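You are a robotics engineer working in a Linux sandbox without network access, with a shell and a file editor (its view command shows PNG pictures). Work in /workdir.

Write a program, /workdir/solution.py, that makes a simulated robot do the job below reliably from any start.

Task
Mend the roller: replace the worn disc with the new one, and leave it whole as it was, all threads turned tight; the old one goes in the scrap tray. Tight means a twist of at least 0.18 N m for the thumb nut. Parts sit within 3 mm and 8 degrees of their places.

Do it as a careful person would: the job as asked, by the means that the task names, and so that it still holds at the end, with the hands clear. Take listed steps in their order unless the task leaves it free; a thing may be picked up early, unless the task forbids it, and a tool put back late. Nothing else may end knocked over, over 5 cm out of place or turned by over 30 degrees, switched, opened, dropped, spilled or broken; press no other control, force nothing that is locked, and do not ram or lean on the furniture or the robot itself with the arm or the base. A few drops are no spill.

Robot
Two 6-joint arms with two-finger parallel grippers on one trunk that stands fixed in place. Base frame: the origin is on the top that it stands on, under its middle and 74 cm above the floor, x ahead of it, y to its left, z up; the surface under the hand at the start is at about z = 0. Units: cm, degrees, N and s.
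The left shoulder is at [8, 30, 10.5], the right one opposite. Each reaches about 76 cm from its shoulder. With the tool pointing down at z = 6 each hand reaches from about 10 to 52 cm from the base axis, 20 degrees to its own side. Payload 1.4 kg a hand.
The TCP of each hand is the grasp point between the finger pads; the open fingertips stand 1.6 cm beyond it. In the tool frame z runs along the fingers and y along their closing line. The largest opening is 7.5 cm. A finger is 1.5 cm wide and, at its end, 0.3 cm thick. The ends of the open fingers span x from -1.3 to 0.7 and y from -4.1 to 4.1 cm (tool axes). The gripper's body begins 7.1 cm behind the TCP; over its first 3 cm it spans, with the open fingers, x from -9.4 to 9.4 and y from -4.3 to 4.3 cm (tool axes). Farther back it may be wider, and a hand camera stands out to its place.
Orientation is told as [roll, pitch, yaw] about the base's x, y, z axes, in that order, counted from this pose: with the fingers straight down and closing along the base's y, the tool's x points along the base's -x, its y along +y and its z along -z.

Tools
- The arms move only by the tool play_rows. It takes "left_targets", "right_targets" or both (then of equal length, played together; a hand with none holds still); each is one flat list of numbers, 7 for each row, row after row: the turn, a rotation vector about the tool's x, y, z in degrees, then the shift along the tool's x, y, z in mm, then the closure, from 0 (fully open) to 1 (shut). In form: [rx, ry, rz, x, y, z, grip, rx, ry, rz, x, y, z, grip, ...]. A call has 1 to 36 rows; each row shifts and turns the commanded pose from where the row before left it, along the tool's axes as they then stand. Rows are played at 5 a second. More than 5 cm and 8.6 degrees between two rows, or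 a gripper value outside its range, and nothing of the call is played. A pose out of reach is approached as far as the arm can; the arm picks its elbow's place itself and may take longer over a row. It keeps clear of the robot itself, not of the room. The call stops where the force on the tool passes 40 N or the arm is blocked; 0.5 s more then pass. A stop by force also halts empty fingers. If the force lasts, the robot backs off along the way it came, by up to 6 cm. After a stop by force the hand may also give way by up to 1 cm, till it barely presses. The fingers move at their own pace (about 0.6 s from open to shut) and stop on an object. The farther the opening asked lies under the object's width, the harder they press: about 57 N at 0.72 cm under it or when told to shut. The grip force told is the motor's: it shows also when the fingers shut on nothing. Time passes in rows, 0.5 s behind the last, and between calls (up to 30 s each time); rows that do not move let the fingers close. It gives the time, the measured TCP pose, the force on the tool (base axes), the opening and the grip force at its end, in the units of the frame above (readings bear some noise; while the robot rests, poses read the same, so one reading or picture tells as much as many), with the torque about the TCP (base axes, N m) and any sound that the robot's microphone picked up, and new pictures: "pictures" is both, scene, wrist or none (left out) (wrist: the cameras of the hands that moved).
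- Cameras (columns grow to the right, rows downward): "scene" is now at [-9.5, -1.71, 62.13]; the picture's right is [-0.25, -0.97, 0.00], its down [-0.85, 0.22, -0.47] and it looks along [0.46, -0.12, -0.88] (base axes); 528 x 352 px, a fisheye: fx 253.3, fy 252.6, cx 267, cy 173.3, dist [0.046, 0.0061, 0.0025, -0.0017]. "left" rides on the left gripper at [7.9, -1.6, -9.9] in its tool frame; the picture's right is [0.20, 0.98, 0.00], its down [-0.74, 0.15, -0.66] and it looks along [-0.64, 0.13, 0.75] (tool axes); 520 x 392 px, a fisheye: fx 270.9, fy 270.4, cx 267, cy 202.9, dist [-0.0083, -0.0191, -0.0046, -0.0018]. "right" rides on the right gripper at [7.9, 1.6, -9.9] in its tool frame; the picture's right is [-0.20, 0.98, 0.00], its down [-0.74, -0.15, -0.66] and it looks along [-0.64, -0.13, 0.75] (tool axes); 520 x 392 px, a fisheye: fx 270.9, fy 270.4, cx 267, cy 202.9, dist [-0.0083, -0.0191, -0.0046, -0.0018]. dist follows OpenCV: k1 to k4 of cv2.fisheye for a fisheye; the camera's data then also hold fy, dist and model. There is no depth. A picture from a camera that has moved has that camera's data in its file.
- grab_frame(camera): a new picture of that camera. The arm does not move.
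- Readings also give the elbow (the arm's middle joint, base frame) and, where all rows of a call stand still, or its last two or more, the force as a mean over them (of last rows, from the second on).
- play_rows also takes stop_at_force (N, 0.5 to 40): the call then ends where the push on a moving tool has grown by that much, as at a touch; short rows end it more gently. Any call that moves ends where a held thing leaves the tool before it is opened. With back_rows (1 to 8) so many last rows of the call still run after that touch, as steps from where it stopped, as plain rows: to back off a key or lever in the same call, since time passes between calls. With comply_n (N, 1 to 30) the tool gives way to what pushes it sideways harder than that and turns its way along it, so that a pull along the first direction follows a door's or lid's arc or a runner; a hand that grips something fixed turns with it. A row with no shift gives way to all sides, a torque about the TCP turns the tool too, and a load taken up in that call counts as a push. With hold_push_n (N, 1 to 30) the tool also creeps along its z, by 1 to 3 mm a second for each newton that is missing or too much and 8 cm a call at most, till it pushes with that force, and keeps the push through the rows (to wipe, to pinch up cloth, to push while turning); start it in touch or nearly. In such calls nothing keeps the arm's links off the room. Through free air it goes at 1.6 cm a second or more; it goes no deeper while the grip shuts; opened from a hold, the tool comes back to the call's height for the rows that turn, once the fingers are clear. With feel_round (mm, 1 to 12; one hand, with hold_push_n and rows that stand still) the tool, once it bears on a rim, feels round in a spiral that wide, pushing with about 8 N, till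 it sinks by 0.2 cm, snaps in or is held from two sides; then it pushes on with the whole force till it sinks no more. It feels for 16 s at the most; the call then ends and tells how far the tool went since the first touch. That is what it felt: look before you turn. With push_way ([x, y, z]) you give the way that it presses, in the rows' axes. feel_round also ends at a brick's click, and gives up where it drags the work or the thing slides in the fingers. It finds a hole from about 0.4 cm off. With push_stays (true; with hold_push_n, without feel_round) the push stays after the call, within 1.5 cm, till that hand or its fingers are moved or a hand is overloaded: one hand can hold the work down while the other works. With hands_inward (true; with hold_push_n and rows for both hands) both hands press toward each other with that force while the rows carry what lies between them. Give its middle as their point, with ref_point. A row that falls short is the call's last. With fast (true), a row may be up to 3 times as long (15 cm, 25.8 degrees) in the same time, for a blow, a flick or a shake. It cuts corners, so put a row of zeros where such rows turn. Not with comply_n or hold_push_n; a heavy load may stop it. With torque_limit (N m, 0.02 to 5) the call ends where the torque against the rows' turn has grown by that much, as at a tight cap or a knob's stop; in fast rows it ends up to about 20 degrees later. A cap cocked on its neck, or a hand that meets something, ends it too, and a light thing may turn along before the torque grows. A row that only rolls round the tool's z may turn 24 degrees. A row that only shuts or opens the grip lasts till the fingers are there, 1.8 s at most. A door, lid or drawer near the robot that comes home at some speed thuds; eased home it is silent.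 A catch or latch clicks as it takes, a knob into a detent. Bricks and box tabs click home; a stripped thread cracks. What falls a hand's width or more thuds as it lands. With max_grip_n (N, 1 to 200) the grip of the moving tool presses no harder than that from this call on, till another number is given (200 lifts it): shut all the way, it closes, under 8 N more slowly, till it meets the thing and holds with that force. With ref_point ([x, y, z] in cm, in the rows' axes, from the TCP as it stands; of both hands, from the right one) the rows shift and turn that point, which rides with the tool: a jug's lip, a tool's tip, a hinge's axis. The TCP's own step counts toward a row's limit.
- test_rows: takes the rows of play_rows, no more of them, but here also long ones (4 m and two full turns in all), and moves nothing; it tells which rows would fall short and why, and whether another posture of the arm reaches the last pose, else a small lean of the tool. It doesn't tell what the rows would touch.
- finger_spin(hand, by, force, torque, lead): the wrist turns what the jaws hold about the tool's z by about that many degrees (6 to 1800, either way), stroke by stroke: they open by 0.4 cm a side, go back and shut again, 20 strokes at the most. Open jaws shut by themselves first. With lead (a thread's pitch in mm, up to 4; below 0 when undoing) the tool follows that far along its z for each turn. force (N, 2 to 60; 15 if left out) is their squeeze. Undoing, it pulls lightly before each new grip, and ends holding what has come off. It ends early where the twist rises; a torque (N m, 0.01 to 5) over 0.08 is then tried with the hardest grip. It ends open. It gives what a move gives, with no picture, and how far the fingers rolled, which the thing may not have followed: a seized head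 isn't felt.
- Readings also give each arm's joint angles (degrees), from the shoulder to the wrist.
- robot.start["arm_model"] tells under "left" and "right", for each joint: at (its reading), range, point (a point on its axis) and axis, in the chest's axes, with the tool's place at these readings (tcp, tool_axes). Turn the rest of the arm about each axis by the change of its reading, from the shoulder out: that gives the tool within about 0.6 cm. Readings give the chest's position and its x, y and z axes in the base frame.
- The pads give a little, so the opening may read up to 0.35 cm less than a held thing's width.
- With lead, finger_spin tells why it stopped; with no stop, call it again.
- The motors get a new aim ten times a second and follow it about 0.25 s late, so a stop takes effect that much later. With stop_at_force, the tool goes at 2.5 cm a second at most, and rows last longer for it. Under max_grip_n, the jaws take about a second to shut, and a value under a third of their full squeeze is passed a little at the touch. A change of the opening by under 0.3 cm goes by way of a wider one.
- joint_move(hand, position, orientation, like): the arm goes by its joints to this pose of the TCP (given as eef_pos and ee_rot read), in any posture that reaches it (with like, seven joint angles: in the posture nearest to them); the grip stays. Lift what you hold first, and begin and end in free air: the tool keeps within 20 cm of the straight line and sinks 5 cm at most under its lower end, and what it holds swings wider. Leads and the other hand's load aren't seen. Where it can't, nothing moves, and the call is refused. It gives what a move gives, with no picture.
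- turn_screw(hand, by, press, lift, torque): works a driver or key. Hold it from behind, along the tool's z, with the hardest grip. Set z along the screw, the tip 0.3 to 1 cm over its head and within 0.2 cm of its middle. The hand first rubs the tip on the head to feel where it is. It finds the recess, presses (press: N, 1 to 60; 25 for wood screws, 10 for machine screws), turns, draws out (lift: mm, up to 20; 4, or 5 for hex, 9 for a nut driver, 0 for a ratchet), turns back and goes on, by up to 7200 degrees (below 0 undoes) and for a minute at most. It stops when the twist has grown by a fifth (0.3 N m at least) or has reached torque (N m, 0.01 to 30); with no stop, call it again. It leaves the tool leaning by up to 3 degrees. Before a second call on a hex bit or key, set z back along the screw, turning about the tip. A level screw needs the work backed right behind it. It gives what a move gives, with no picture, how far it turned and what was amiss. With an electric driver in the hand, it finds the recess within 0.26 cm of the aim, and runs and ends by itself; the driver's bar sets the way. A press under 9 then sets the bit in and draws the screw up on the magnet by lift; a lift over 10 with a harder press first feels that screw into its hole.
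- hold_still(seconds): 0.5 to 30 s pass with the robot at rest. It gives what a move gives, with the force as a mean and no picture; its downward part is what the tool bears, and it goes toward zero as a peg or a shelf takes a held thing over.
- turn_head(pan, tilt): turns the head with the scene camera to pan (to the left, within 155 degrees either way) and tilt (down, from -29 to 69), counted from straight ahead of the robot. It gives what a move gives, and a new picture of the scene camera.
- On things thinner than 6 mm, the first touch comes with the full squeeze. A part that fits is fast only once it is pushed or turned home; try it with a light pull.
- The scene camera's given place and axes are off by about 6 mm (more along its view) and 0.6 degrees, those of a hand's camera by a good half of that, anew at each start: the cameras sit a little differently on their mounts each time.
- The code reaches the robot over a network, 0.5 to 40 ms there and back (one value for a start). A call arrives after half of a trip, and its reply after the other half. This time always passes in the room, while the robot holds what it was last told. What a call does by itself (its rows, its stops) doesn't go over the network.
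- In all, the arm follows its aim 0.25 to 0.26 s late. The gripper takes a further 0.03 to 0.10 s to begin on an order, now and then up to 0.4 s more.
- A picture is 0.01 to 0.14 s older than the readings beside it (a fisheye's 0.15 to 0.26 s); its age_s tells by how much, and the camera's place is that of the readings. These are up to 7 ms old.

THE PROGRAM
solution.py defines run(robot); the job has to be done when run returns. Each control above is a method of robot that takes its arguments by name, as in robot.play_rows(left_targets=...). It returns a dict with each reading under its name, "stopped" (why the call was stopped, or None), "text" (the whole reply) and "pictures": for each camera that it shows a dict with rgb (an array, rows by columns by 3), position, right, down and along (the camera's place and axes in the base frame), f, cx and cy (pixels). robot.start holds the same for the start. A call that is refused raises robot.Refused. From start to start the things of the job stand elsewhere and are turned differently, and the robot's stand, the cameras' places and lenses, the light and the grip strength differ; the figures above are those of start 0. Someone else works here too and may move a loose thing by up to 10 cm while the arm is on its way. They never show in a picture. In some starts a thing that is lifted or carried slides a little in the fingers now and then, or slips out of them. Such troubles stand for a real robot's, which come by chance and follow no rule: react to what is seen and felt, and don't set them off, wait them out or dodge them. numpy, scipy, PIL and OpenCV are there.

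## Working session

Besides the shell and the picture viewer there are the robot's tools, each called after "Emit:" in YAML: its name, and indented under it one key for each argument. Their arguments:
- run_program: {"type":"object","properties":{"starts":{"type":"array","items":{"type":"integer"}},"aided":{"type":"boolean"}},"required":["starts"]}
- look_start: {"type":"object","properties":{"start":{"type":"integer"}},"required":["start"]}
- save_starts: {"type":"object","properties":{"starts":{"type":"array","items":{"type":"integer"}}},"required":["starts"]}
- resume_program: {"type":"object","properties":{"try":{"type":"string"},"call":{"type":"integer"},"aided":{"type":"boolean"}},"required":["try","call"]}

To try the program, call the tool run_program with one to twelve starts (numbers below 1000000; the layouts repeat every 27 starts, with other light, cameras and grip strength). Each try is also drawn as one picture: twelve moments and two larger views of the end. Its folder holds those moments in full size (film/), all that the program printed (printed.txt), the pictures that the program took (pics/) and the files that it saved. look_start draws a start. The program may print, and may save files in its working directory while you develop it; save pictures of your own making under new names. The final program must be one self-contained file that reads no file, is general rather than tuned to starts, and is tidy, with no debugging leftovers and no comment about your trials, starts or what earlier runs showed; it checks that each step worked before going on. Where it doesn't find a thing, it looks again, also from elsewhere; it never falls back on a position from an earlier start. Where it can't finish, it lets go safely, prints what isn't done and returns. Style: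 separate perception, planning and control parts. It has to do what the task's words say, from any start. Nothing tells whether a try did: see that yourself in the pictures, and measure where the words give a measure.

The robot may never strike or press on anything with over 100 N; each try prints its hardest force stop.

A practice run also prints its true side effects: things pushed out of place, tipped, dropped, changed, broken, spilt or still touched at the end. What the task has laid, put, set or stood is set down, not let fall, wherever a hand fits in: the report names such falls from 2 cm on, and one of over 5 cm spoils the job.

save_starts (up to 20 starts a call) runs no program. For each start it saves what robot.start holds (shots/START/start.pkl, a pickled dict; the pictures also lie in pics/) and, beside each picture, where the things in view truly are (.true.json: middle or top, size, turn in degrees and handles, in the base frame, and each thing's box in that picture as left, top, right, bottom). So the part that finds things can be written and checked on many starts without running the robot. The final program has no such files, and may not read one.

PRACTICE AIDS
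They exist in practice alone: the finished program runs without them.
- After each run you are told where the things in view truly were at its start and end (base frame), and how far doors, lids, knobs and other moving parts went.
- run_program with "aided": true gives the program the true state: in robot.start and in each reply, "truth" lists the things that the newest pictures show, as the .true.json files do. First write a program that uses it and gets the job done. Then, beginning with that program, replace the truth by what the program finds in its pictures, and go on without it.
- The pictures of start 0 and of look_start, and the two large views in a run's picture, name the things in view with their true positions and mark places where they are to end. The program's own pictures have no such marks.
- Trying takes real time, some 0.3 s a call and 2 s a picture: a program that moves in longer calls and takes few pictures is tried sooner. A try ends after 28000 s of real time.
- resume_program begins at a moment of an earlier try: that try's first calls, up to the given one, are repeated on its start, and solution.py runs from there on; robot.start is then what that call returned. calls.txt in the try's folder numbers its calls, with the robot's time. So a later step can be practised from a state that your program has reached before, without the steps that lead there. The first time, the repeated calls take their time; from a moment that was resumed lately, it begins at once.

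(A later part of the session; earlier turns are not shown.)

```bash
cd /workdir; python3 -c "
import pickle,json
for s in range(40):
    d=pickle.load(open(f'shots/{s}/start.pkl','rb'))
    t=json.load(open(f'shots/{s}/pics/000_scene.true.json'))
    print(s,d['head pan, tilt'],d['left_eef_pos'],d['right_eef_pos'],d['pictures']['scene']['position'],d['chest position'])
    print('    ',' | '.join('%s %s y%s'%(x['name'],x.get('centre'),x['yaw']) for x in t['things'] if 'centre' in x))
    print('    ',[x['size'] for x in t['things']])
"
```

```text
0 [-14.7, 61.9] [30.67, 29.7, 11.89] [39.64, -29.68, 12.16] [-9.5  -1.71 62.13] [-0.02, -0.0, 10.5]
     disc [26.0, 3.0, 6.0] y-90.0 | disc [26.0, 3.0, 8.8] y-90.0 | disc [15.9, -19.4, 1.0] y29.0 | end flange [26.0, 3.0, 13.1] y-90.0 | thumb nut [26.0, 3.0, 14.5] y-90.0 | worn disc [26.0, 3.0, 11.6] y-90.0 | scrap tray [21.2, 24.8, 1.8] y-111.0 | roller leaflet [47.8, 12.3, 13.3] y-91.0
     [[5.5, 5.6, 2.0], [5.5, 5.6, 2.0], [5.5, 5.6, 2.0], [4.3, 4.3, 1.0], [3.3, 3.3, 1.8], [5.5, 5.6, 2.0], [14.4, 11.4], [15.0, 12.0, 3.5], [42.0, 19.3, 26.5]]
1 [8.9, 47.2] [30.1, 29.7, 14.64] [39.4, -29.7, 12.65] [-7.76  1.29 64.06] [0.0, 0.01, 10.51]
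     disc [26.0, 8.0, 6.0] y-90.0 | nylon spacer [26.0, 8.0, 7.4] y-90.0 | disc [26.0, 8.0, 8.8] y-90.0 | nylon spacer [26.0, 8.0, 10.2] y-90.0 | disc [18.9, -4.1, 1.0] y155.0 | end flange [26.0, 8.0, 13.1] y-90.0 | thumb nut [26.0, 8.0, 14.5] y-90.0 | worn disc [26.0, 8.0, 11.6] y-90.0 | scrap tray [25.6, 27.2, 1.8] y-73.0 | roller leaflet [47.7, 8.6, 13.3] y-86.0
     [[5.5, 5.6, 2.0], [3.1, 3.1, 0.8], [5.5, 5.6, 2.0], [3.1, 3.1, 0.8], [5.5, 5.6, 2.0], [4.3, 4.3, 1.0], [3.3, 3.3, 1.8], [5.5, 5.6, 2.0], [14.4, 11.4], [15.0, 12.0, 3.5], [42.0, 19.3, 26.5]]
2 [13.0, 68.8] [39.77, 29.66, 11.84] [39.68, -29.64, 12.2] [-10.34   1.3   61.37] [-0.01, 0.01, 10.5]
     disc [31.0, -2.0, 6.0] y-90.0 | disc [31.0, -2.0, 8.8] y-90.0 | disc [33.5, -19.4, 1.0] y-134.0 | end flange [31.0, -2.0, 13.1] y-90.0 | thumb nut [31.0, -2.0, 14.5] y-90.0 | worn disc [31.0, -2.0, 11.6] y-90.0 | scrap tray [28.1, 21.7, 1.8] y-71.0 | roller leaflet [50.5, -2.8, 13.3] y-92.0
     [[5.5, 5.6, 2.0], [5.5, 5.6, 2.0], [5.5, 5.6, 2.0], [4.3, 4.3, 1.0], [3.3, 3.3, 1.8], [5.5, 5.6, 2.0], [14.4, 11.4], [15.0, 12.0, 3.5], [42.0, 19.3, 26.5]]
3 [-46.7, 61.5] [39.81, 29.65, 11.67] [30.45, -29.73, 12.61] [-11.35  -4.93  62.17] [-0.01, -0.01, 10.5]
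     disc [26.0, -12.0, 6.0] y-90.0 | nylon spacer [26.0, -12.0, 7.4] y-90.0 | disc [26.0, -12.0, 8.8] y-90.0 | nylon spacer [26.0, -12.0, 10.2] y-90.0 | disc [21.0, -36.0, 1.0] y-34.0 | end flange [26.0, -12.0, 13.1] y-90.0 | thumb nut [26.0, -12.0, 14.5] y-90.0 | worn disc [26.0, -12.0, 11.6] y-90.0 | roller leaflet [44.6, -20.3, 13.3] y-91.0 | scrap tray [14.4, 2.0, 1.8] y-85.0
     [[5.5, 5.6, 2.0], [3.1, 3.1, 0.8], [5.5, 5.6, 2.0], [3.1, 3.1, 0.8], [5.5, 5.6, 2.0], [4.3, 4.3, 1.0], [3.3, 3.3, 1.8], [5.5, 5.6, 2.0], [14.4, 11.4], [42.0, 19.3, 26.5], [15.0, 12.0, 3.5]]
4 [-37.2, 52.1] [39.66, 29.65, 11.71] [39.75, -29.74, 12.2] [-9.74 -4.75 63.38] [-0.0, -0.01, 10.49]
     disc [31.0, -7.0, 6.0] y-90.0 | nylon spacer [31.0, -7.0, 7.4] y-90.0 | disc [31.0, -7.0, 8.8] y-90.0 | disc [26.8, -21.1, 1.0] y-1.0 | end flange [31.0, -7.0, 13.1] y-90.0 | thumb nut [31.0, -7.0, 14.5] y-90.0 | worn disc [31.0, -7.0, 11.6] y-90.0 | roller leaflet [54.9, -6.9, 13.3] y-89.0 | scrap tray [19.0, 4.1, 1.8] y-56.0
     [[5.5, 5.6, 2.0], [3.1, 3.1, 0.8], [5.5, 5.6, 2.0], [5.5, 5.6, 2.0], [4.3, 4.3, 1.0], [3.3, 3.3, 1.8], [5.5, 5.6, 2.0], [14.4, 11.4], [42.0, 19.3, 26.5], [15.0, 12.0, 3.5]]
5 [-19.0, 54.9] [39.72, 29.68, 12.19] [30.47, -29.91, 12.64] [-8.86 -2.46 62.99] [-0.01, 0.0, 10.5]
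     disc [21.0, -2.0, 6.0] y-90.0 | disc [21.0, -2.0, 8.8] y-90.0 | disc [23.7, -17.7, 1.0] y155.0 | end flange [21.0, -2.0, 13.1] y-90.0 | thumb nut [21.0, -2.0, 14.5] y-90.0 | worn disc [21.0, -2.0, 11.6] y-90.0 | roller leaflet [42.7, -3.2, 13.3] y-88.0 | scrap tray [17.0, 12.1, 1.8] y-69.0
     [[5.5, 5.6, 2.0], [5.5, 5.6, 2.0], [5.5, 5.6, 2.0], [4.3, 4.3, 1.0], [3.3, 3.3, 1.8], [5.5, 5.6, 2.0], [14.4, 11.4], [42.0, 19.3, 26.5], [15.0, 12.0, 3.5]]
6 [34.1, 38.6] [39.52, 29.68, 11.75] [39.68, -29.66, 12.21] [-8.5   5.08 65.37] [0.0, -0.02, 10.51]
     disc [31.0, 8.0, 6.0] y-90.0 | nylon spacer [31.0, 8.0, 7.4] y-90.0 | disc [31.0, 8.0, 8.8] y-90.0 | disc [29.6, -7.9, 1.0] y-132.0 | end flange [31.0, 8.0, 13.1] y-90.0 | thumb nut [31.0, 8.0, 14.5] y-90.0 | worn disc [31.0, 8.0, 11.6] y-90.0 | scrap tray [23.0, 32.4, 1.8] y-84.0 | roller leaflet [54.6, 6.7, 13.3] y-95.0
     [[5.5, 5.6, 2.0], [3.1, 3.1, 0.8], [5.5, 5.6, 2.0], [5.5, 5.6, 2.0], [4.3, 4.3, 1.0], [3.3, 3.3, 1.8], [5.5, 5.6, 2.0], [14.4, 11.4], [15.0, 12.0, 3.5], [42.0, 19.3, 26.5]]
7 [23.7, 46.2] [39.8, 29.65, 11.94] [38.64, -22.09, 12.5] [-8.27  3.4  64.22] [-0.02, 0.0, 10.5]
     disc [26.0, -7.0, 6.0] y-90.0 | disc [26.0, -7.0, 8.8] y-90.0 | disc [25.2, -19.1, 1.0] y-52.0 | end flange [26.0, -7.0, 13.1] y-90.0 | thumb nut [26.0, -7.0, 14.5] y-90.0 | worn disc [26.0, -7.0, 11.6] y-90.0 | roller leaflet [47.6, -13.7, 13.3] y-83.0 | scrap tray [19.1, 7.0, 1.8] y-58.0
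     [[5.5, 5.6, 2.0], [5.5, 5.6, 2.0], [5.5, 5.6, 2.0], [4.3, 4.3, 1.0], [3.3, 3.3, 1.8], [5.5, 5.6, 2.0], [14.4, 11.4], [42.0, 19.3, 26.5], [15.0, 12.0, 3.5]]
8 [40.4, 68.8] [39.58, 29.66, 12.13] [30.43, -29.7, 12.58] [-11.58   3.76  61.38] [0.0, -0.02, 10.5]
     disc [21.0, 3.0, 6.0] y-90.0 | disc [21.0, 3.0, 8.8] y-90.0 | disc [26.0, -13.7, 1.0] y114.0 | end flange [21.0, 3.0, 13.1] y-90.0 | thumb nut [21.0, 3.0, 14.5] y-90.0 | worn disc [21.0, 3.0, 11.6] y-90.0 | scrap tray [26.0, 29.7, 1.8] y-88.0 | roller leaflet [42.8, -3.4, 13.3] y-90.0
     [[5.5, 5.6, 2.0], [5.5, 5.6, 2.0], [5.5, 5.6, 2.0], [4.3, 4.3, 1.0], [3.3, 3.3, 1.8], [5.5, 5.6, 2.0], [14.4, 11.4], [15.0, 12.0, 3.5], [42.0, 19.3, 26.5]]
9 [25.5, 48.3] [39.71, 29.64, 12.55] [30.37, -29.75, 12.57] [-8.56  3.55 63.9 ] [0.0, 0.01, 10.51]
     disc [21.0, -2.0, 6.0] y-90.0 | disc [21.0, -2.0, 8.8] y-90.0 | disc [29.3, -19.7, 1.0] y-137.0 | end flange [21.0, -2.0, 13.1] y-90.0 | thumb nut [21.0, -2.0, 14.5] y-90.0 | worn disc [21.0, -2.0, 11.6] y-90.0 | scrap tray [26.0, 18.8, 1.8] y-101.0 | roller leaflet [46.0, -3.5, 13.3] y-88.0
     [[5.5, 5.6, 2.0], [5.5, 5.6, 2.0], [5.5, 5.6, 2.0], [4.3, 4.3, 1.0], [3.3, 3.3, 1.8], [5.5, 5.6, 2.0], [14.4, 11.4], [15.0, 12.0, 3.5], [42.0, 19.3, 26.5]]
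10 [38.7, 49.9] [39.64, 29.64, 11.83] [39.45, -29.71, 12.4] [-9.69  5.06 63.68] [-0.01, 0.01, 10.5]
     disc [31.0, 8.0, 6.0] y-90.0 | disc [31.0, 8.0, 8.8] y-90.0 | disc [27.4, -6.1, 1.0] y108.0 | end flange [31.0, 8.0, 13.1] y-90.0 | thumb nut [31.0, 8.0, 14.5] y-90.0 | worn disc [31.0, 8.0, 11.6] y-90.0 | scrap tray [29.5, 34.3, 1.8] y-66.0 | roller leaflet [53.0, 13.9, 13.3] y-85.0
     [[5.5, 5.6, 2.0], [5.5, 5.6, 2.0], [5.5, 5.6, 2.0], [4.3, 4.3, 1.0], [3.3, 3.3, 1.8], [5.5, 5.6, 2.0], [14.4, 11.4], [15.0, 12.0, 3.5], [42.0, 19.3, 26.5]]
11 [-6.8, 45.2] [39.69, 29.65, 12.05] [30.42, -29.68, 12.59] [-7.53 -1.   64.37] [0.01, 0.01, 10.51]
     disc [26.0, 3.0, 6.0] y-90.0 | disc [26.0, 3.0, 8.8] y-90.0 | disc [28.6, -14.1, 1.0] y-131.0 | end flange [26.0, 3.0, 13.1] y-90.0 | thumb nut [26.0, 3.0, 14.5] y-90.0 | worn disc [26.0, 3.0, 11.6] y-90.0 | scrap tray [28.2, 29.9, 1.8] y-63.0 | roller leaflet [49.5, -10.7, 13.3] y-97.0
     [[5.5, 5.6, 2.0], [5.5, 5.6, 2.0], [5.5, 5.6, 2.0], [4.3, 4.3, 1.0], [3.3, 3.3, 1.8], [5.5, 5.6, 2.0], [14.4, 11.4], [15.0, 12.0, 3.5], [42.0, 19.3, 26.5]]
12 [29.9, 68.8] [39.65, 29.65, 11.89] [39.33, -29.66, 12.48] [-10.97   2.89  61.37] [-0.0, 0.0, 10.5]
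     disc [26.0, -2.0, 6.0] y-90.0 | disc [26.0, -2.0, 8.8] y-90.0 | disc [15.9, -7.2, 1.0] y-112.0 | end flange [26.0, -2.0, 13.1] y-90.0 | thumb nut [26.0, -2.0, 14.5] y-90.0 | worn disc [26.0, -2.0, 11.6] y-90.0 | scrap tray [18.7, 14.7, 1.8] y-62.0 | roller leaflet [46.0, 0.7, 13.3] y-86.0
     [[5.5, 5.6, 2.0], [5.5, 5.6, 2.0], [5.5, 5.6, 2.0], [4.3, 4.3, 1.0], [3.3, 3.3, 1.8], [5.5, 5.6, 2.0], [14.4, 11.4], [15.0, 12.0, 3.5], [42.0, 19.3, 26.5]]
13 [27.0, 68.8] [39.72, 29.65, 11.73] [39.69, -29.67, 12.22] [-10.83   2.63  61.37] [0.0, -0.0, 10.5]
     disc [31.0, -7.0, 6.0] y-90.0 | disc [31.0, -7.0, 8.8] y-90.0 | disc [29.2, 4.7, 1.0] y160.0 | end flange [31.0, -7.0, 13.1] y-90.0 | thumb nut [31.0, -7.0, 14.5] y-90.0 | worn disc [31.0, -7.0, 11.6] y-90.0 | scrap tray [35.9, 19.6, 1.8] y-52.0 | roller leaflet [53.6, -14.8, 13.3] y-89.0
     [[5.5, 5.6, 2.0], [5.5, 5.6, 2.0], [5.5, 5.6, 2.0], [4.3, 4.3, 1.0], [3.3, 3.3, 1.8], [5.5, 5.6, 2.0], [14.4, 11.4], [15.0, 12.0, 3.5], [42.0, 19.3, 26.5]]
14 [7.6, 44.7] [39.66, 29.68, 11.71] [39.61, -29.64, 12.24] [-7.5   1.14 64.43] [0.0, -0.0, 10.5]
     disc [31.0, -2.0, 6.0] y-90.0 | disc [31.0, -2.0, 8.8] y-90.0 | disc [33.2, -17.8, 1.0] y25.0 | end flange [31.0, -2.0, 13.1] y-90.0 | thumb nut [31.0, -2.0, 14.5] y-90.0 | worn disc [31.0, -2.0, 11.6] y-90.0 | scrap tray [37.5, 13.2, 1.8] y-91.0 | roller leaflet [57.0, -6.4, 13.3] y-91.0
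     [[5.5, 5.6, 2.0], [5.5, 5.6, 2.0], [5.5, 5.6, 2.0], [4.3, 4.3, 1.0], [3.3, 3.3, 1.8], [5.5, 5.6, 2.0], [14.4, 11.4], [15.0, 12.0, 3.5], [42.0, 19.3, 26.5]]
15 [12.3, 43.7] [39.72, 29.63, 11.67] [39.72, -29.64, 12.2] [-7.54  1.85 64.59] [0.0, -0.01, 10.51]
     disc [31.0, -2.0, 6.0] y-90.0 | disc [31.0, -2.0, 8.8] y-90.0 | disc [25.8, -25.1, 1.0] y-157.0 | end flange [31.0, -2.0, 13.1] y-90.0 | thumb nut [31.0, -2.0, 14.5] y-90.0 | worn disc [31.0, -2.0, 11.6] y-90.0 | scrap tray [26.2, 19.2, 1.8] y-114.0 | roller leaflet [54.3, 0.2, 13.3] y-97.0
     [[5.5, 5.6, 2.0], [5.5, 5.6, 2.0], [5.5, 5.6, 2.0], [4.3, 4.3, 1.0], [3.3, 3.3, 1.8], [5.5, 5.6, 2.0], [14.4, 11.4], [15.0, 12.0, 3.5], [42.0, 19.3, 26.5]]
16 [-23.5, 68.8] [39.74, 29.66, 11.93] [39.64, -29.68, 12.2] [-10.67  -2.31  61.37] [-0.01, 0.0, 10.5]
     disc [26.0, -7.0, 6.0] y-90.0 | disc [26.0, -7.0, 8.8] y-90.0 | disc [19.1, -18.5, 1.0] y-39.0 | end flange [26.0, -7.0, 13.1] y-90.0 | thumb nut [26.0, -7.0, 14.5] y-90.0 | worn disc [26.0, -7.0, 11.6] y-90.0 | scrap tray [27.7, 16.8, 1.8] y-54.0 | roller leaflet [50.8, -4.3, 13.3] y-91.0
     [[5.5, 5.6, 2.0], [5.5, 5.6, 2.0], [5.5, 5.6, 2.0], [4.3, 4.3, 1.0], [3.3, 3.3, 1.8], [5.5, 5.6, 2.0], [14.4, 11.4], [15.0, 12.0, 3.5], [42.0, 19.3, 26.5]]
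17 [25.5, 63.4] [39.7, 29.63, 11.71] [39.69, -29.62, 12.19] [-10.11   2.82  61.95] [-0.01, -0.01, 10.49]
     disc [26.0, -2.0, 6.0] y-90.0 | disc [26.0, -2.0, 8.8] y-90.0 | disc [28.1, -22.7, 1.0] y170.0 | end flange [26.0, -2.0, 13.1] y-90.0 | thumb nut [26.0, -2.0, 14.5] y-90.0 | worn disc [26.0, -2.0, 11.6] y-90.0 | scrap tray [22.7, 17.1, 1.8] y-83.0 | roller leaflet [44.7, 0.3, 13.3] y-87.0
     [[5.5, 5.6, 2.0], [5.5, 5.6, 2.0], [5.5, 5.6, 2.0], [4.3, 4.3, 1.0], [3.3, 3.3, 1.8], [5.5, 5.6, 2.0], [14.4, 11.4], [15.0, 12.0, 3.5], [42.0, 19.3, 26.5]]
18 [4.8, 58.0] [39.88, 29.64, 11.12] [30.44, -29.67, 12.59] [-8.82  0.61 62.6 ] [-0.01, -0.01, 10.5]
     disc [21.0, -7.0, 6.0] y-90.0 | nylon spacer [21.0, -7.0, 7.4] y-90.0 | disc [21.0, -7.0, 8.8] y-90.0 | disc [25.4, -18.9, 1.0] y62.0 | end flange [21.0, -7.0, 13.1] y-90.0 | thumb nut [21.0, -7.0, 14.5] y-90.0 | worn disc [21.0, -7.0, 11.6] y-90.0 | roller leaflet [43.9, -5.9, 13.3] y-85.0 | scrap tray [21.2, 10.4, 1.8] y-72.0
     [[5.5, 5.6, 2.0], [3.1, 3.1, 0.8], [5.5, 5.6, 2.0], [5.5, 5.6, 2.0], [4.3, 4.3, 1.0], [3.3, 3.3, 1.8], [5.5, 5.6, 2.0], [14.4, 11.4], [42.0, 19.3, 26.5], [15.0, 12.0, 3.5]]
19 [43.8, 49.0] [39.6, 29.62, 11.68] [39.69, -29.71, 12.21] [-10.09   5.66  63.81] [-0.01, -0.01, 10.5]
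     disc [26.0, -2.0, 6.0] y-90.0 | disc [26.0, -2.0, 8.8] y-90.0 | disc [34.0, 5.5, 1.0] y37.0 | end flange [26.0, -2.0, 13.1] y-90.0 | thumb nut [26.0, -2.0, 14.5] y-90.0 | worn disc [26.0, -2.0, 11.6] y-90.0 | scrap tray [24.4, 21.1, 1.8] y-102.0 | roller leaflet [51.3, -10.2, 13.3] y-93.0
     [[5.5, 5.6, 2.0], [5.5, 5.6, 2.0], [5.5, 5.6, 2.0], [4.3, 4.3, 1.0], [3.3, 3.3, 1.8], [5.5, 5.6, 2.0], [14.4, 11.4], [15.0, 12.0, 3.5], [42.0, 19.3, 26.5]]
20 [10.5, 57.0] [39.6, 29.66, 12.19] [30.48, -29.68, 12.62] [-8.8   1.33 62.73] [0.01, 0.02, 10.5]
     disc [26.0, -12.0, 6.0] y-90.0 | nylon spacer [26.0, -12.0, 7.4] y-90.0 | disc [26.0, -12.0, 8.8] y-90.0 | nylon spacer [26.0, -12.0, 10.2] y-90.0 | disc [25.8, -39.2, 1.0] y61.0 | end flange [26.0, -12.0, 13.1] y-90.0 | thumb nut [26.0, -12.0, 14.5] y-90.0 | worn disc [26.0, -12.0, 11.6] y-90.0 | roller leaflet [48.2, -12.0, 13.3] y-92.0 | scrap tray [18.4, 6.2, 1.8] y-119.0
     [[5.5, 5.6, 2.0], [3.1, 3.1, 0.8], [5.5, 5.6, 2.0], [3.1, 3.1, 0.8], [5.5, 5.6, 2.0], [4.3, 4.3, 1.0], [3.3, 3.3, 1.8], [5.5, 5.6, 2.0], [14.4, 11.4], [42.0, 19.3, 26.5], [15.0, 12.0, 3.5]]
21 [-22.0, 68.8] [39.78, 29.67, 11.04] [39.85, -29.62, 12.17] [-10.62  -2.18  61.37] [-0.0, 0.01, 10.5]
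     disc [26.0, -7.0, 6.0] y-90.0 | disc [26.0, -7.0, 8.8] y-90.0 | disc [25.9, -30.9, 1.0] y152.0 | end flange [26.0, -7.0, 13.1] y-90.0 | thumb nut [26.0, -7.0, 14.5] y-90.0 | worn disc [26.0, -7.0, 11.6] y-90.0 | scrap tray [20.2, 14.2, 1.8] y-115.0 | roller leaflet [48.7, -3.4, 13.3] y-81.0
     [[5.5, 5.6, 2.0], [5.5, 5.6, 2.0], [5.5, 5.6, 2.0], [4.3, 4.3, 1.0], [3.3, 3.3, 1.8], [5.5, 5.6, 2.0], [14.4, 11.4], [15.0, 12.0, 3.5], [42.0, 19.3, 26.5]]
22 [-16.1, 61.6] [39.7, 29.64, 12.06] [30.4, -29.7, 12.55] [-9.5  -1.87 62.16] [-0.0, -0.01, 10.48]
     disc [26.0, 3.0, 6.0] y-90.0 | disc [26.0, 3.0, 8.8] y-90.0 | disc [17.5, -8.7, 1.0] y-4.0 | end flange [26.0, 3.0, 13.1] y-90.0 | thumb nut [26.0, 3.0, 14.5] y-90.0 | worn disc [26.0, 3.0, 11.6] y-90.0 | scrap tray [20.5, 22.1, 1.8] y-84.0 | roller leaflet [46.7, -6.8, 13.3] y-105.0
     [[5.5, 5.6, 2.0], [5.5, 5.6, 2.0], [5.5, 5.6, 2.0], [4.3, 4.3, 1.0], [3.3, 3.3, 1.8], [5.5, 5.6, 2.0], [14.4, 11.4], [15.0, 12.0, 3.5], [42.0, 19.3, 26.5]]
23 [21.5, 40.6] [39.73, 29.67, 12.53] [30.39, -29.72, 12.62] [-7.72  3.26 65.05] [-0.01, 0.0, 10.49]
     disc [26.0, 3.0, 6.0] y-90.0 | disc [26.0, 3.0, 8.8] y-90.0 | disc [26.1, -21.1, 1.0] y-135.0 | end flange [26.0, 3.0, 13.1] y-90.0 | thumb nut [26.0, 3.0, 14.5] y-90.0 | worn disc [26.0, 3.0, 11.6] y-90.0 | scrap tray [34.2, 23.8, 1.8] y-104.0 | roller leaflet [44.2, -8.8, 13.3] y-94.0
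     [[5.5, 5.6, 2.0], [5.5, 5.6, 2.0], [5.5, 5.6, 2.0], [4.3, 4.3, 1.0], [3.3, 3.3, 1.8], [5.5, 5.6, 2.0], [14.4, 11.4], [15.0, 12.0, 3.5], [42.0, 19.3, 26.5]]
24 [40.2, 51.8] [39.68, 29.66, 11.7] [39.67, -29.65, 12.21] [-9.97  5.09 63.42] [-0.0, 0.0, 10.51]
     disc [26.0, 8.0, 6.0] y-90.0 | disc [26.0, 8.0, 8.8] y-90.0 | disc [34.8, -2.0, 1.0] y70.0 | end flange [26.0, 8.0, 13.1] y-90.0 | thumb nut [26.0, 8.0, 14.5] y-90.0 | worn disc [26.0, 8.0, 11.6] y-90.0 | scrap tray [25.9, 30.5, 1.8] y-125.0 | roller leaflet [51.5, 5.6, 13.3] y-92.0
     [[5.5, 5.6, 2.0], [5.5, 5.6, 2.0], [5.5, 5.6, 2.0], [4.3, 4.3, 1.0], [3.3, 3.3, 1.8], [5.5, 5.6, 2.0], [14.4, 11.4], [15.0, 12.0, 3.5], [42.0, 19.3, 26.5]]
25 [17.5, 68.8] [39.7, 29.69, 11.44] [38.84, -22.03, 12.46] [-10.47   1.74  61.37] [0.0, -0.01, 10.48]
     disc [26.0, -12.0, 6.0] y-90.0 | nylon spacer [26.0, -12.0, 7.4] y-90.0 | disc [26.0, -12.0, 8.8] y-90.0 | nylon spacer [26.0, -12.0, 10.2] y-90.0 | disc [22.2, -23.9, 1.0] y133.0 | end flange [26.0, -12.0, 13.1] y-90.0 | thumb nut [26.0, -12.0, 14.5] y-90.0 | worn disc [26.0, -12.0, 11.6] y-90.0 | roller leaflet [51.0, -3.3, 13.3] y-94.0 | scrap tray [19.9, 11.1, 1.8] y-57.0
     [[5.5, 5.6, 2.0], [3.1, 3.1, 0.8], [5.5, 5.6, 2.0], [3.1, 3.1, 0.8], [5.5, 5.6, 2.0], [4.3, 4.3, 1.0], [3.3, 3.3, 1.8], [5.5, 5.6, 2.0], [14.4, 11.4], [42.0, 19.3, 26.5], [15.0, 12.0, 3.5]]
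26 [10.9, 68.8] [39.7, 29.63, 11.92] [38.84, -22.08, 12.39] [-10.3    1.1   61.37] [0.01, -0.01, 10.49]
     disc [31.0, -7.0, 6.0] y-90.0 | nylon spacer [31.0, -7.0, 7.4] y-90.0 | disc [31.0, -7.0, 8.8] y-90.0 | nylon spacer [31.0, -7.0, 10.2] y-90.0 | disc [26.8, -32.5, 1.0] y-13.0 | end flange [31.0, -7.0, 13.1] y-90.0 | thumb nut [31.0, -7.0, 14.5] y-90.0 | worn disc [31.0, -7.0, 11.6] y-90.0 | roller leaflet [50.5, -6.4, 13.3] y-94.0 | scrap tray [18.6, 8.6, 1.8] y-82.0
     [[5.5, 5.6, 2.0], [3.1, 3.1, 0.8], [5.5, 5.6, 2.0], [3.1, 3.1, 0.8], [5.5, 5.6, 2.0], [4.3, 4.3, 1.0], [3.3, 3.3, 1.8], [5.5, 5.6, 2.0], [14.4, 11.4], [42.0, 19.3, 26.5], [15.0, 12.0, 3.5]]
27 [-5.2, 56.8] [30.64, 29.72, 11.9] [39.67, -29.67, 12.18] [-8.69 -0.66 62.75] [0.02, 0.01, 10.51]
     disc [26.0, 3.0, 6.0] y-90.0 | disc [26.0, 3.0, 8.8] y-90.0 | disc [15.9, -19.4, 1.0] y29.0 | end flange [26.0, 3.0, 13.1] y-90.0 | thumb nut [26.0, 3.0, 14.5] y-90.0 | worn disc [26.0, 3.0, 11.6] y-90.0 | scrap tray [21.2, 24.8, 1.8] y-111.0 | roller leaflet [47.8, 12.3, 13.3] y-91.0
     [[5.5, 5.6, 2.0], [5.5, 5.6, 2.0], [5.5, 5.6, 2.0], [4.3, 4.3, 1.0], [3.3, 3.3, 1.8], [5.5, 5.6, 2.0], [14.4, 11.4], [15.0, 12.0, 3.5], [42.0, 19.3, 26.5]]
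28 [17.9, 64.9] [30.11, 29.7, 14.63] [39.38, -29.73, 12.63] [-9.98  1.95 61.78] [0.0, 0.03, 10.51]
     disc [26.0, 8.0, 6.0] y-90.0 | nylon spacer [26.0, 8.0, 7.4] y-90.0 | disc [26.0, 8.0, 8.8] y-90.0 | nylon spacer [26.0, 8.0, 10.2] y-90.0 | disc [18.9, -4.1, 1.0] y155.0 | end flange [26.0, 8.0, 13.1] y-90.0 | thumb nut [26.0, 8.0, 14.5] y-90.0 | worn disc [26.0, 8.0, 11.6] y-90.0 | scrap tray [25.6, 27.2, 1.8] y-73.0 | roller leaflet [47.7, 8.6, 13.3] y-86.0
     [[5.5, 5.6, 2.0], [3.1, 3.1, 0.8], [5.5, 5.6, 2.0], [3.1, 3.1, 0.8], [5.5, 5.6, 2.0], [4.3, 4.3, 1.0], [3.3, 3.3, 1.8], [5.5, 5.6, 2.0], [14.4, 11.4], [15.0, 12.0, 3.5], [42.0, 19.3, 26.5]]
29 [-3.3, 50.1] [39.76, 29.64, 11.8] [39.68, -29.64, 12.19] [-7.95 -0.46 63.65] [-0.02, -0.01, 10.5]
     disc [31.0, -2.0, 6.0] y-90.0 | disc [31.0, -2.0, 8.8] y-90.0 | disc [33.5, -19.4, 1.0] y-134.0 | end flange [31.0, -2.0, 13.1] y-90.0 | thumb nut [31.0, -2.0, 14.5] y-90.0 | worn disc [31.0, -2.0, 11.6] y-90.0 | scrap tray [28.1, 21.7, 1.8] y-71.0 | roller leaflet [50.5, -2.8, 13.3] y-92.0
     [[5.5, 5.6, 2.0], [5.5, 5.6, 2.0], [5.5, 5.6, 2.0], [4.3, 4.3, 1.0], [3.3, 3.3, 1.8], [5.5, 5.6, 2.0], [14.4, 11.4], [15.0, 12.0, 3.5], [42.0, 19.3, 26.5]]
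30 [5.7, 52.6] [39.76, 29.67, 11.67] [30.45, -29.73, 12.61] [-8.23  0.77 63.31] [0.01, 0.0, 10.5]
     disc [26.0, -12.0, 6.0] y-90.0 | nylon spacer [26.0, -12.0, 7.4] y-90.0 | disc [26.0, -12.0, 8.8] y-90.0 | nylon spacer [26.0, -12.0, 10.2] y-90.0 | disc [21.0, -36.0, 1.0] y-34.0 | end flange [26.0, -12.0, 13.1] y-90.0 | thumb nut [26.0, -12.0, 14.5] y-90.0 | worn disc [26.0, -12.0, 11.6] y-90.0 | roller leaflet [44.6, -20.3, 13.3] y-91.0 | scrap tray [14.4, 2.0, 1.8] y-85.0
     [[5.5, 5.6, 2.0], [3.1, 3.1, 0.8], [5.5, 5.6, 2.0], [3.1, 3.1, 0.8], [5.5, 5.6, 2.0], [4.3, 4.3, 1.0], [3.3, 3.3, 1.8], [5.5, 5.6, 2.0], [14.4, 11.4], [42.0, 19.3, 26.5], [15.0, 12.0, 3.5]]
31 [-17.4, 68.8] [39.65, 29.65, 11.76] [39.75, -29.72, 12.2] [-10.46  -1.73  61.37] [0.0, -0.01, 10.49]
     disc [31.0, -7.0, 6.0] y-90.0 | nylon spacer [31.0, -7.0, 7.4] y-90.0 | disc [31.0, -7.0, 8.8] y-90.0 | disc [26.8, -21.1, 1.0] y-1.0 | end flange [31.0, -7.0, 13.1] y-90.0 | thumb nut [31.0, -7.0, 14.5] y-90.0 | worn disc [31.0, -7.0, 11.6] y-90.0 | roller leaflet [54.9, -6.9, 13.3] y-89.0 | scrap tray [19.0, 4.1, 1.8] y-56.0
     [[5.5, 5.6, 2.0], [3.1, 3.1, 0.8], [5.5, 5.6, 2.0], [5.5, 5.6, 2.0], [4.3, 4.3, 1.0], [3.3, 3.3, 1.8], [5.5, 5.6, 2.0], [14.4, 11.4], [42.0, 19.3, 26.5], [15.0, 12.0, 3.5]]
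32 [22.5, 54.3] [39.71, 29.68, 12.2] [30.46, -29.93, 12.62] [-8.96  2.92 63.07] [0.01, 0.01, 10.5]
     disc [21.0, -2.0, 6.0] y-90.0 | disc [21.0, -2.0, 8.8] y-90.0 | disc [23.7, -17.7, 1.0] y155.0 | end flange [21.0, -2.0, 13.1] y-90.0 | thumb nut [21.0, -2.0, 14.5] y-90.0 | worn disc [21.0, -2.0, 11.6] y-90.0 | roller leaflet [42.7, -3.2, 13.3] y-88.0 | scrap tray [17.0, 12.1, 1.8] y-69.0
     [[5.5, 5.6, 2.0], [5.5, 5.6, 2.0], [5.5, 5.6, 2.0], [4.3, 4.3, 1.0], [3.3, 3.3, 1.8], [5.5, 5.6, 2.0], [14.4, 11.4], [42.0, 19.3, 26.5], [15.0, 12.0, 3.5]]
33 [-0.7, 49.0] [39.55, 29.64, 11.74] [39.68, -29.67, 12.21] [-7.83 -0.09 63.81] [-0.01, -0.0, 10.5]
     disc [31.0, 8.0, 6.0] y-90.0 | disc [31.0, 8.0, 8.8] y-90.0 | disc [29.6, -7.9, 1.0] y-132.0 | end flange [31.0, 8.0, 13.1] y-90.0 | thumb nut [31.0, 8.0, 14.5] y-90.0 | worn disc [31.0, 8.0, 11.6] y-90.0 | scrap tray [23.0, 32.4, 1.8] y-84.0 | roller leaflet [54.6, 6.7, 13.3] y-95.0
     [[5.5, 5.6, 2.0], [5.5, 5.6, 2.0], [5.5, 5.6, 2.0], [4.3, 4.3, 1.0], [3.3, 3.3, 1.8], [5.5, 5.6, 2.0], [14.4, 11.4], [15.0, 12.0, 3.5], [42.0, 19.3, 26.5]]
34 [18.1, 49.2] [39.79, 29.65, 11.98] [38.65, -22.11, 12.49] [-8.24  2.53 63.78] [0.01, 0.02, 10.51]
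     disc [26.0, -7.0, 6.0] y-90.0 | disc [26.0, -7.0, 8.8] y-90.0 | disc [25.2, -19.1, 1.0] y-52.0 | end flange [26.0, -7.0, 13.1] y-90.0 | thumb nut [26.0, -7.0, 14.5] y-90.0 | worn disc [26.0, -7.0, 11.6] y-90.0 | roller leaflet [47.6, -13.7, 13.3] y-83.0 | scrap tray [19.1, 7.0, 1.8] y-58.0
     [[5.5, 5.6, 2.0], [5.5, 5.6, 2.0], [5.5, 5.6, 2.0], [4.3, 4.3, 1.0], [3.3, 3.3, 1.8], [5.5, 5.6, 2.0], [14.4, 11.4], [42.0, 19.3, 26.5], [15.0, 12.0, 3.5]]
35 [18.9, 68.8] [39.61, 29.66, 12.13] [30.42, -29.69, 12.59] [-10.51   1.87  61.38] [0.0, -0.0, 10.49]
     disc [21.0, 3.0, 6.0] y-90.0 | disc [21.0, 3.0, 8.8] y-90.0 | disc [26.0, -13.7, 1.0] y114.0 | end flange [21.0, 3.0, 13.1] y-90.0 | thumb nut [21.0, 3.0, 14.5] y-90.0 | worn disc [21.0, 3.0, 11.6] y-90.0 | scrap tray [26.0, 29.7, 1.8] y-88.0 | roller leaflet [42.8, -3.4, 13.3] y-90.0
     [[5.5, 5.6, 2.0], [5.5, 5.6, 2.0], [5.5, 5.6, 2.0], [4.3, 4.3, 1.0], [3.3, 3.3, 1.8], [5.5, 5.6, 2.0], [14.4, 11.4], [15.0, 12.0, 3.5], [42.0, 19.3, 26.5]]
36 [16.9, 46.0] [39.7, 29.66, 12.54] [30.38, -29.75, 12.58] [-7.91  2.46 64.24] [-0.0, -0.0, 10.51]
     disc [21.0, -2.0, 6.0] y-90.0 | disc [21.0, -2.0, 8.8] y-90.0 | disc [29.3, -19.7, 1.0] y-137.0 | end flange [21.0, -2.0, 13.1] y-90.0 | thumb nut [21.0, -2.0, 14.5] y-90.0 | worn disc [21.0, -2.0, 11.6] y-90.0 | scrap tray [26.0, 18.8, 1.8] y-101.0 | roller leaflet [46.0, -3.5, 13.3] y-88.0
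     [[5.5, 5.6, 2.0], [5.5, 5.6, 2.0], [5.5, 5.6, 2.0], [4.3, 4.3, 1.0], [3.3, 3.3, 1.8], [5.5, 5.6, 2.0], [14.4, 11.4], [15.0, 12.0, 3.5], [42.0, 19.3, 26.5]]
37 [3.5, 42.0] [39.67, 29.64, 11.86] [39.45, -29.7, 12.39] [-7.22  0.55 64.85] [-0.01, -0.0, 10.52]
     disc [31.0, 8.0, 6.0] y-90.0 | nylon spacer [31.0, 8.0, 7.4] y-90.0 | disc [31.0, 8.0, 8.8] y-90.0 | disc [27.4, -6.1, 1.0] y108.0 | end flange [31.0, 8.0, 13.1] y-90.0 | thumb nut [31.0, 8.0, 14.5] y-90.0 | worn disc [31.0, 8.0, 11.6] y-90.0 | scrap tray [29.5, 34.3, 1.8] y-66.0 | roller leaflet [53.0, 13.9, 13.3] y-85.0
     [[5.5, 5.6, 2.0], [3.1, 3.1, 0.8], [5.5, 5.6, 2.0], [5.5, 5.6, 2.0], [4.3, 4.3, 1.0], [3.3, 3.3, 1.8], [5.5, 5.6, 2.0], [14.4, 11.4], [15.0, 12.0, 3.5], [42.0, 19.3, 26.5]]
38 [-4.6, 68.8] [39.7, 29.67, 12.05] [30.42, -29.68, 12.58] [-10.22  -0.46  61.38] [-0.0, -0.0, 10.51]
     disc [26.0, 3.0, 6.0] y-90.0 | disc [26.0, 3.0, 8.8] y-90.0 | disc [28.6, -14.1, 1.0] y-131.0 | end flange [26.0, 3.0, 13.1] y-90.0 | thumb nut [26.0, 3.0, 14.5] y-90.0 | worn disc [26.0, 3.0, 11.6] y-90.0 | scrap tray [28.2, 29.9, 1.8] y-63.0 | roller leaflet [49.5, -10.7, 13.3] y-97.0
     [[5.5, 5.6, 2.0], [5.5, 5.6, 2.0], [5.5, 5.6, 2.0], [4.3, 4.3, 1.0], [3.3, 3.3, 1.8], [5.5, 5.6, 2.0], [14.4, 11.4], [15.0, 12.0, 3.5], [42.0, 19.3, 26.5]]
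39 [-9.5, 57.6] [39.64, 29.66, 11.88] [39.33, -29.64, 12.49] [-8.84 -1.2  62.65] [-0.0, 0.01, 10.49]
     disc [26.0, -2.0, 6.0] y-90.0 | disc [26.0, -2.0, 8.8] y-90.0 | disc [15.9, -7.2, 1.0] y-112.0 | end flange [26.0, -2.0, 13.1] y-90.0 | thumb nut [26.0, -2.0, 14.5] y-90.0 | worn disc [26.0, -2.0, 11.6] y-90.0 | scrap tray [18.7, 14.7, 1.8] y-62.0 | roller leaflet [46.0, 0.7, 13.3] y-86.0
     [[5.5, 5.6, 2.0], [5.5, 5.6, 2.0], [5.5, 5.6, 2.0], [4.3, 4.3, 1.0], [3.3, 3.3, 1.8], [5.5, 5.6, 2.0], [14.4, 11.4], [15.0, 12.0, 3.5], [42.0, 19.3, 26.5]]
```

```bash
cd /workdir; mkdir -p dev; cat > dev/mont.py <<'E'
import pickle,numpy as np,cv2,sys
def load(s): return pickle.load(open(f'/workdir/shots/{s}/start.pkl','rb'))
if __name__=='__main__':
    ims=[load(s)['pictures']['scene']['rgb'] for s in range(12)]
    M=np.vstack([np.hstack(ims[i*3:i*3+3]) for i in range(4)])
    cv2.imwrite('/workdir/dev/m1.png',M[:,:,::-1])
    im=load(0)['pictures']['scene']['rgb']
    cv2.imwrite('/workdir/dev/m2.png',cv2.resize(im[20:240,70:340,::-1],None,fx=5,fy=5,interpolation=cv2.INTER_CUBIC))
E
python3 dev/mont.py
```

```text
(no output)
```

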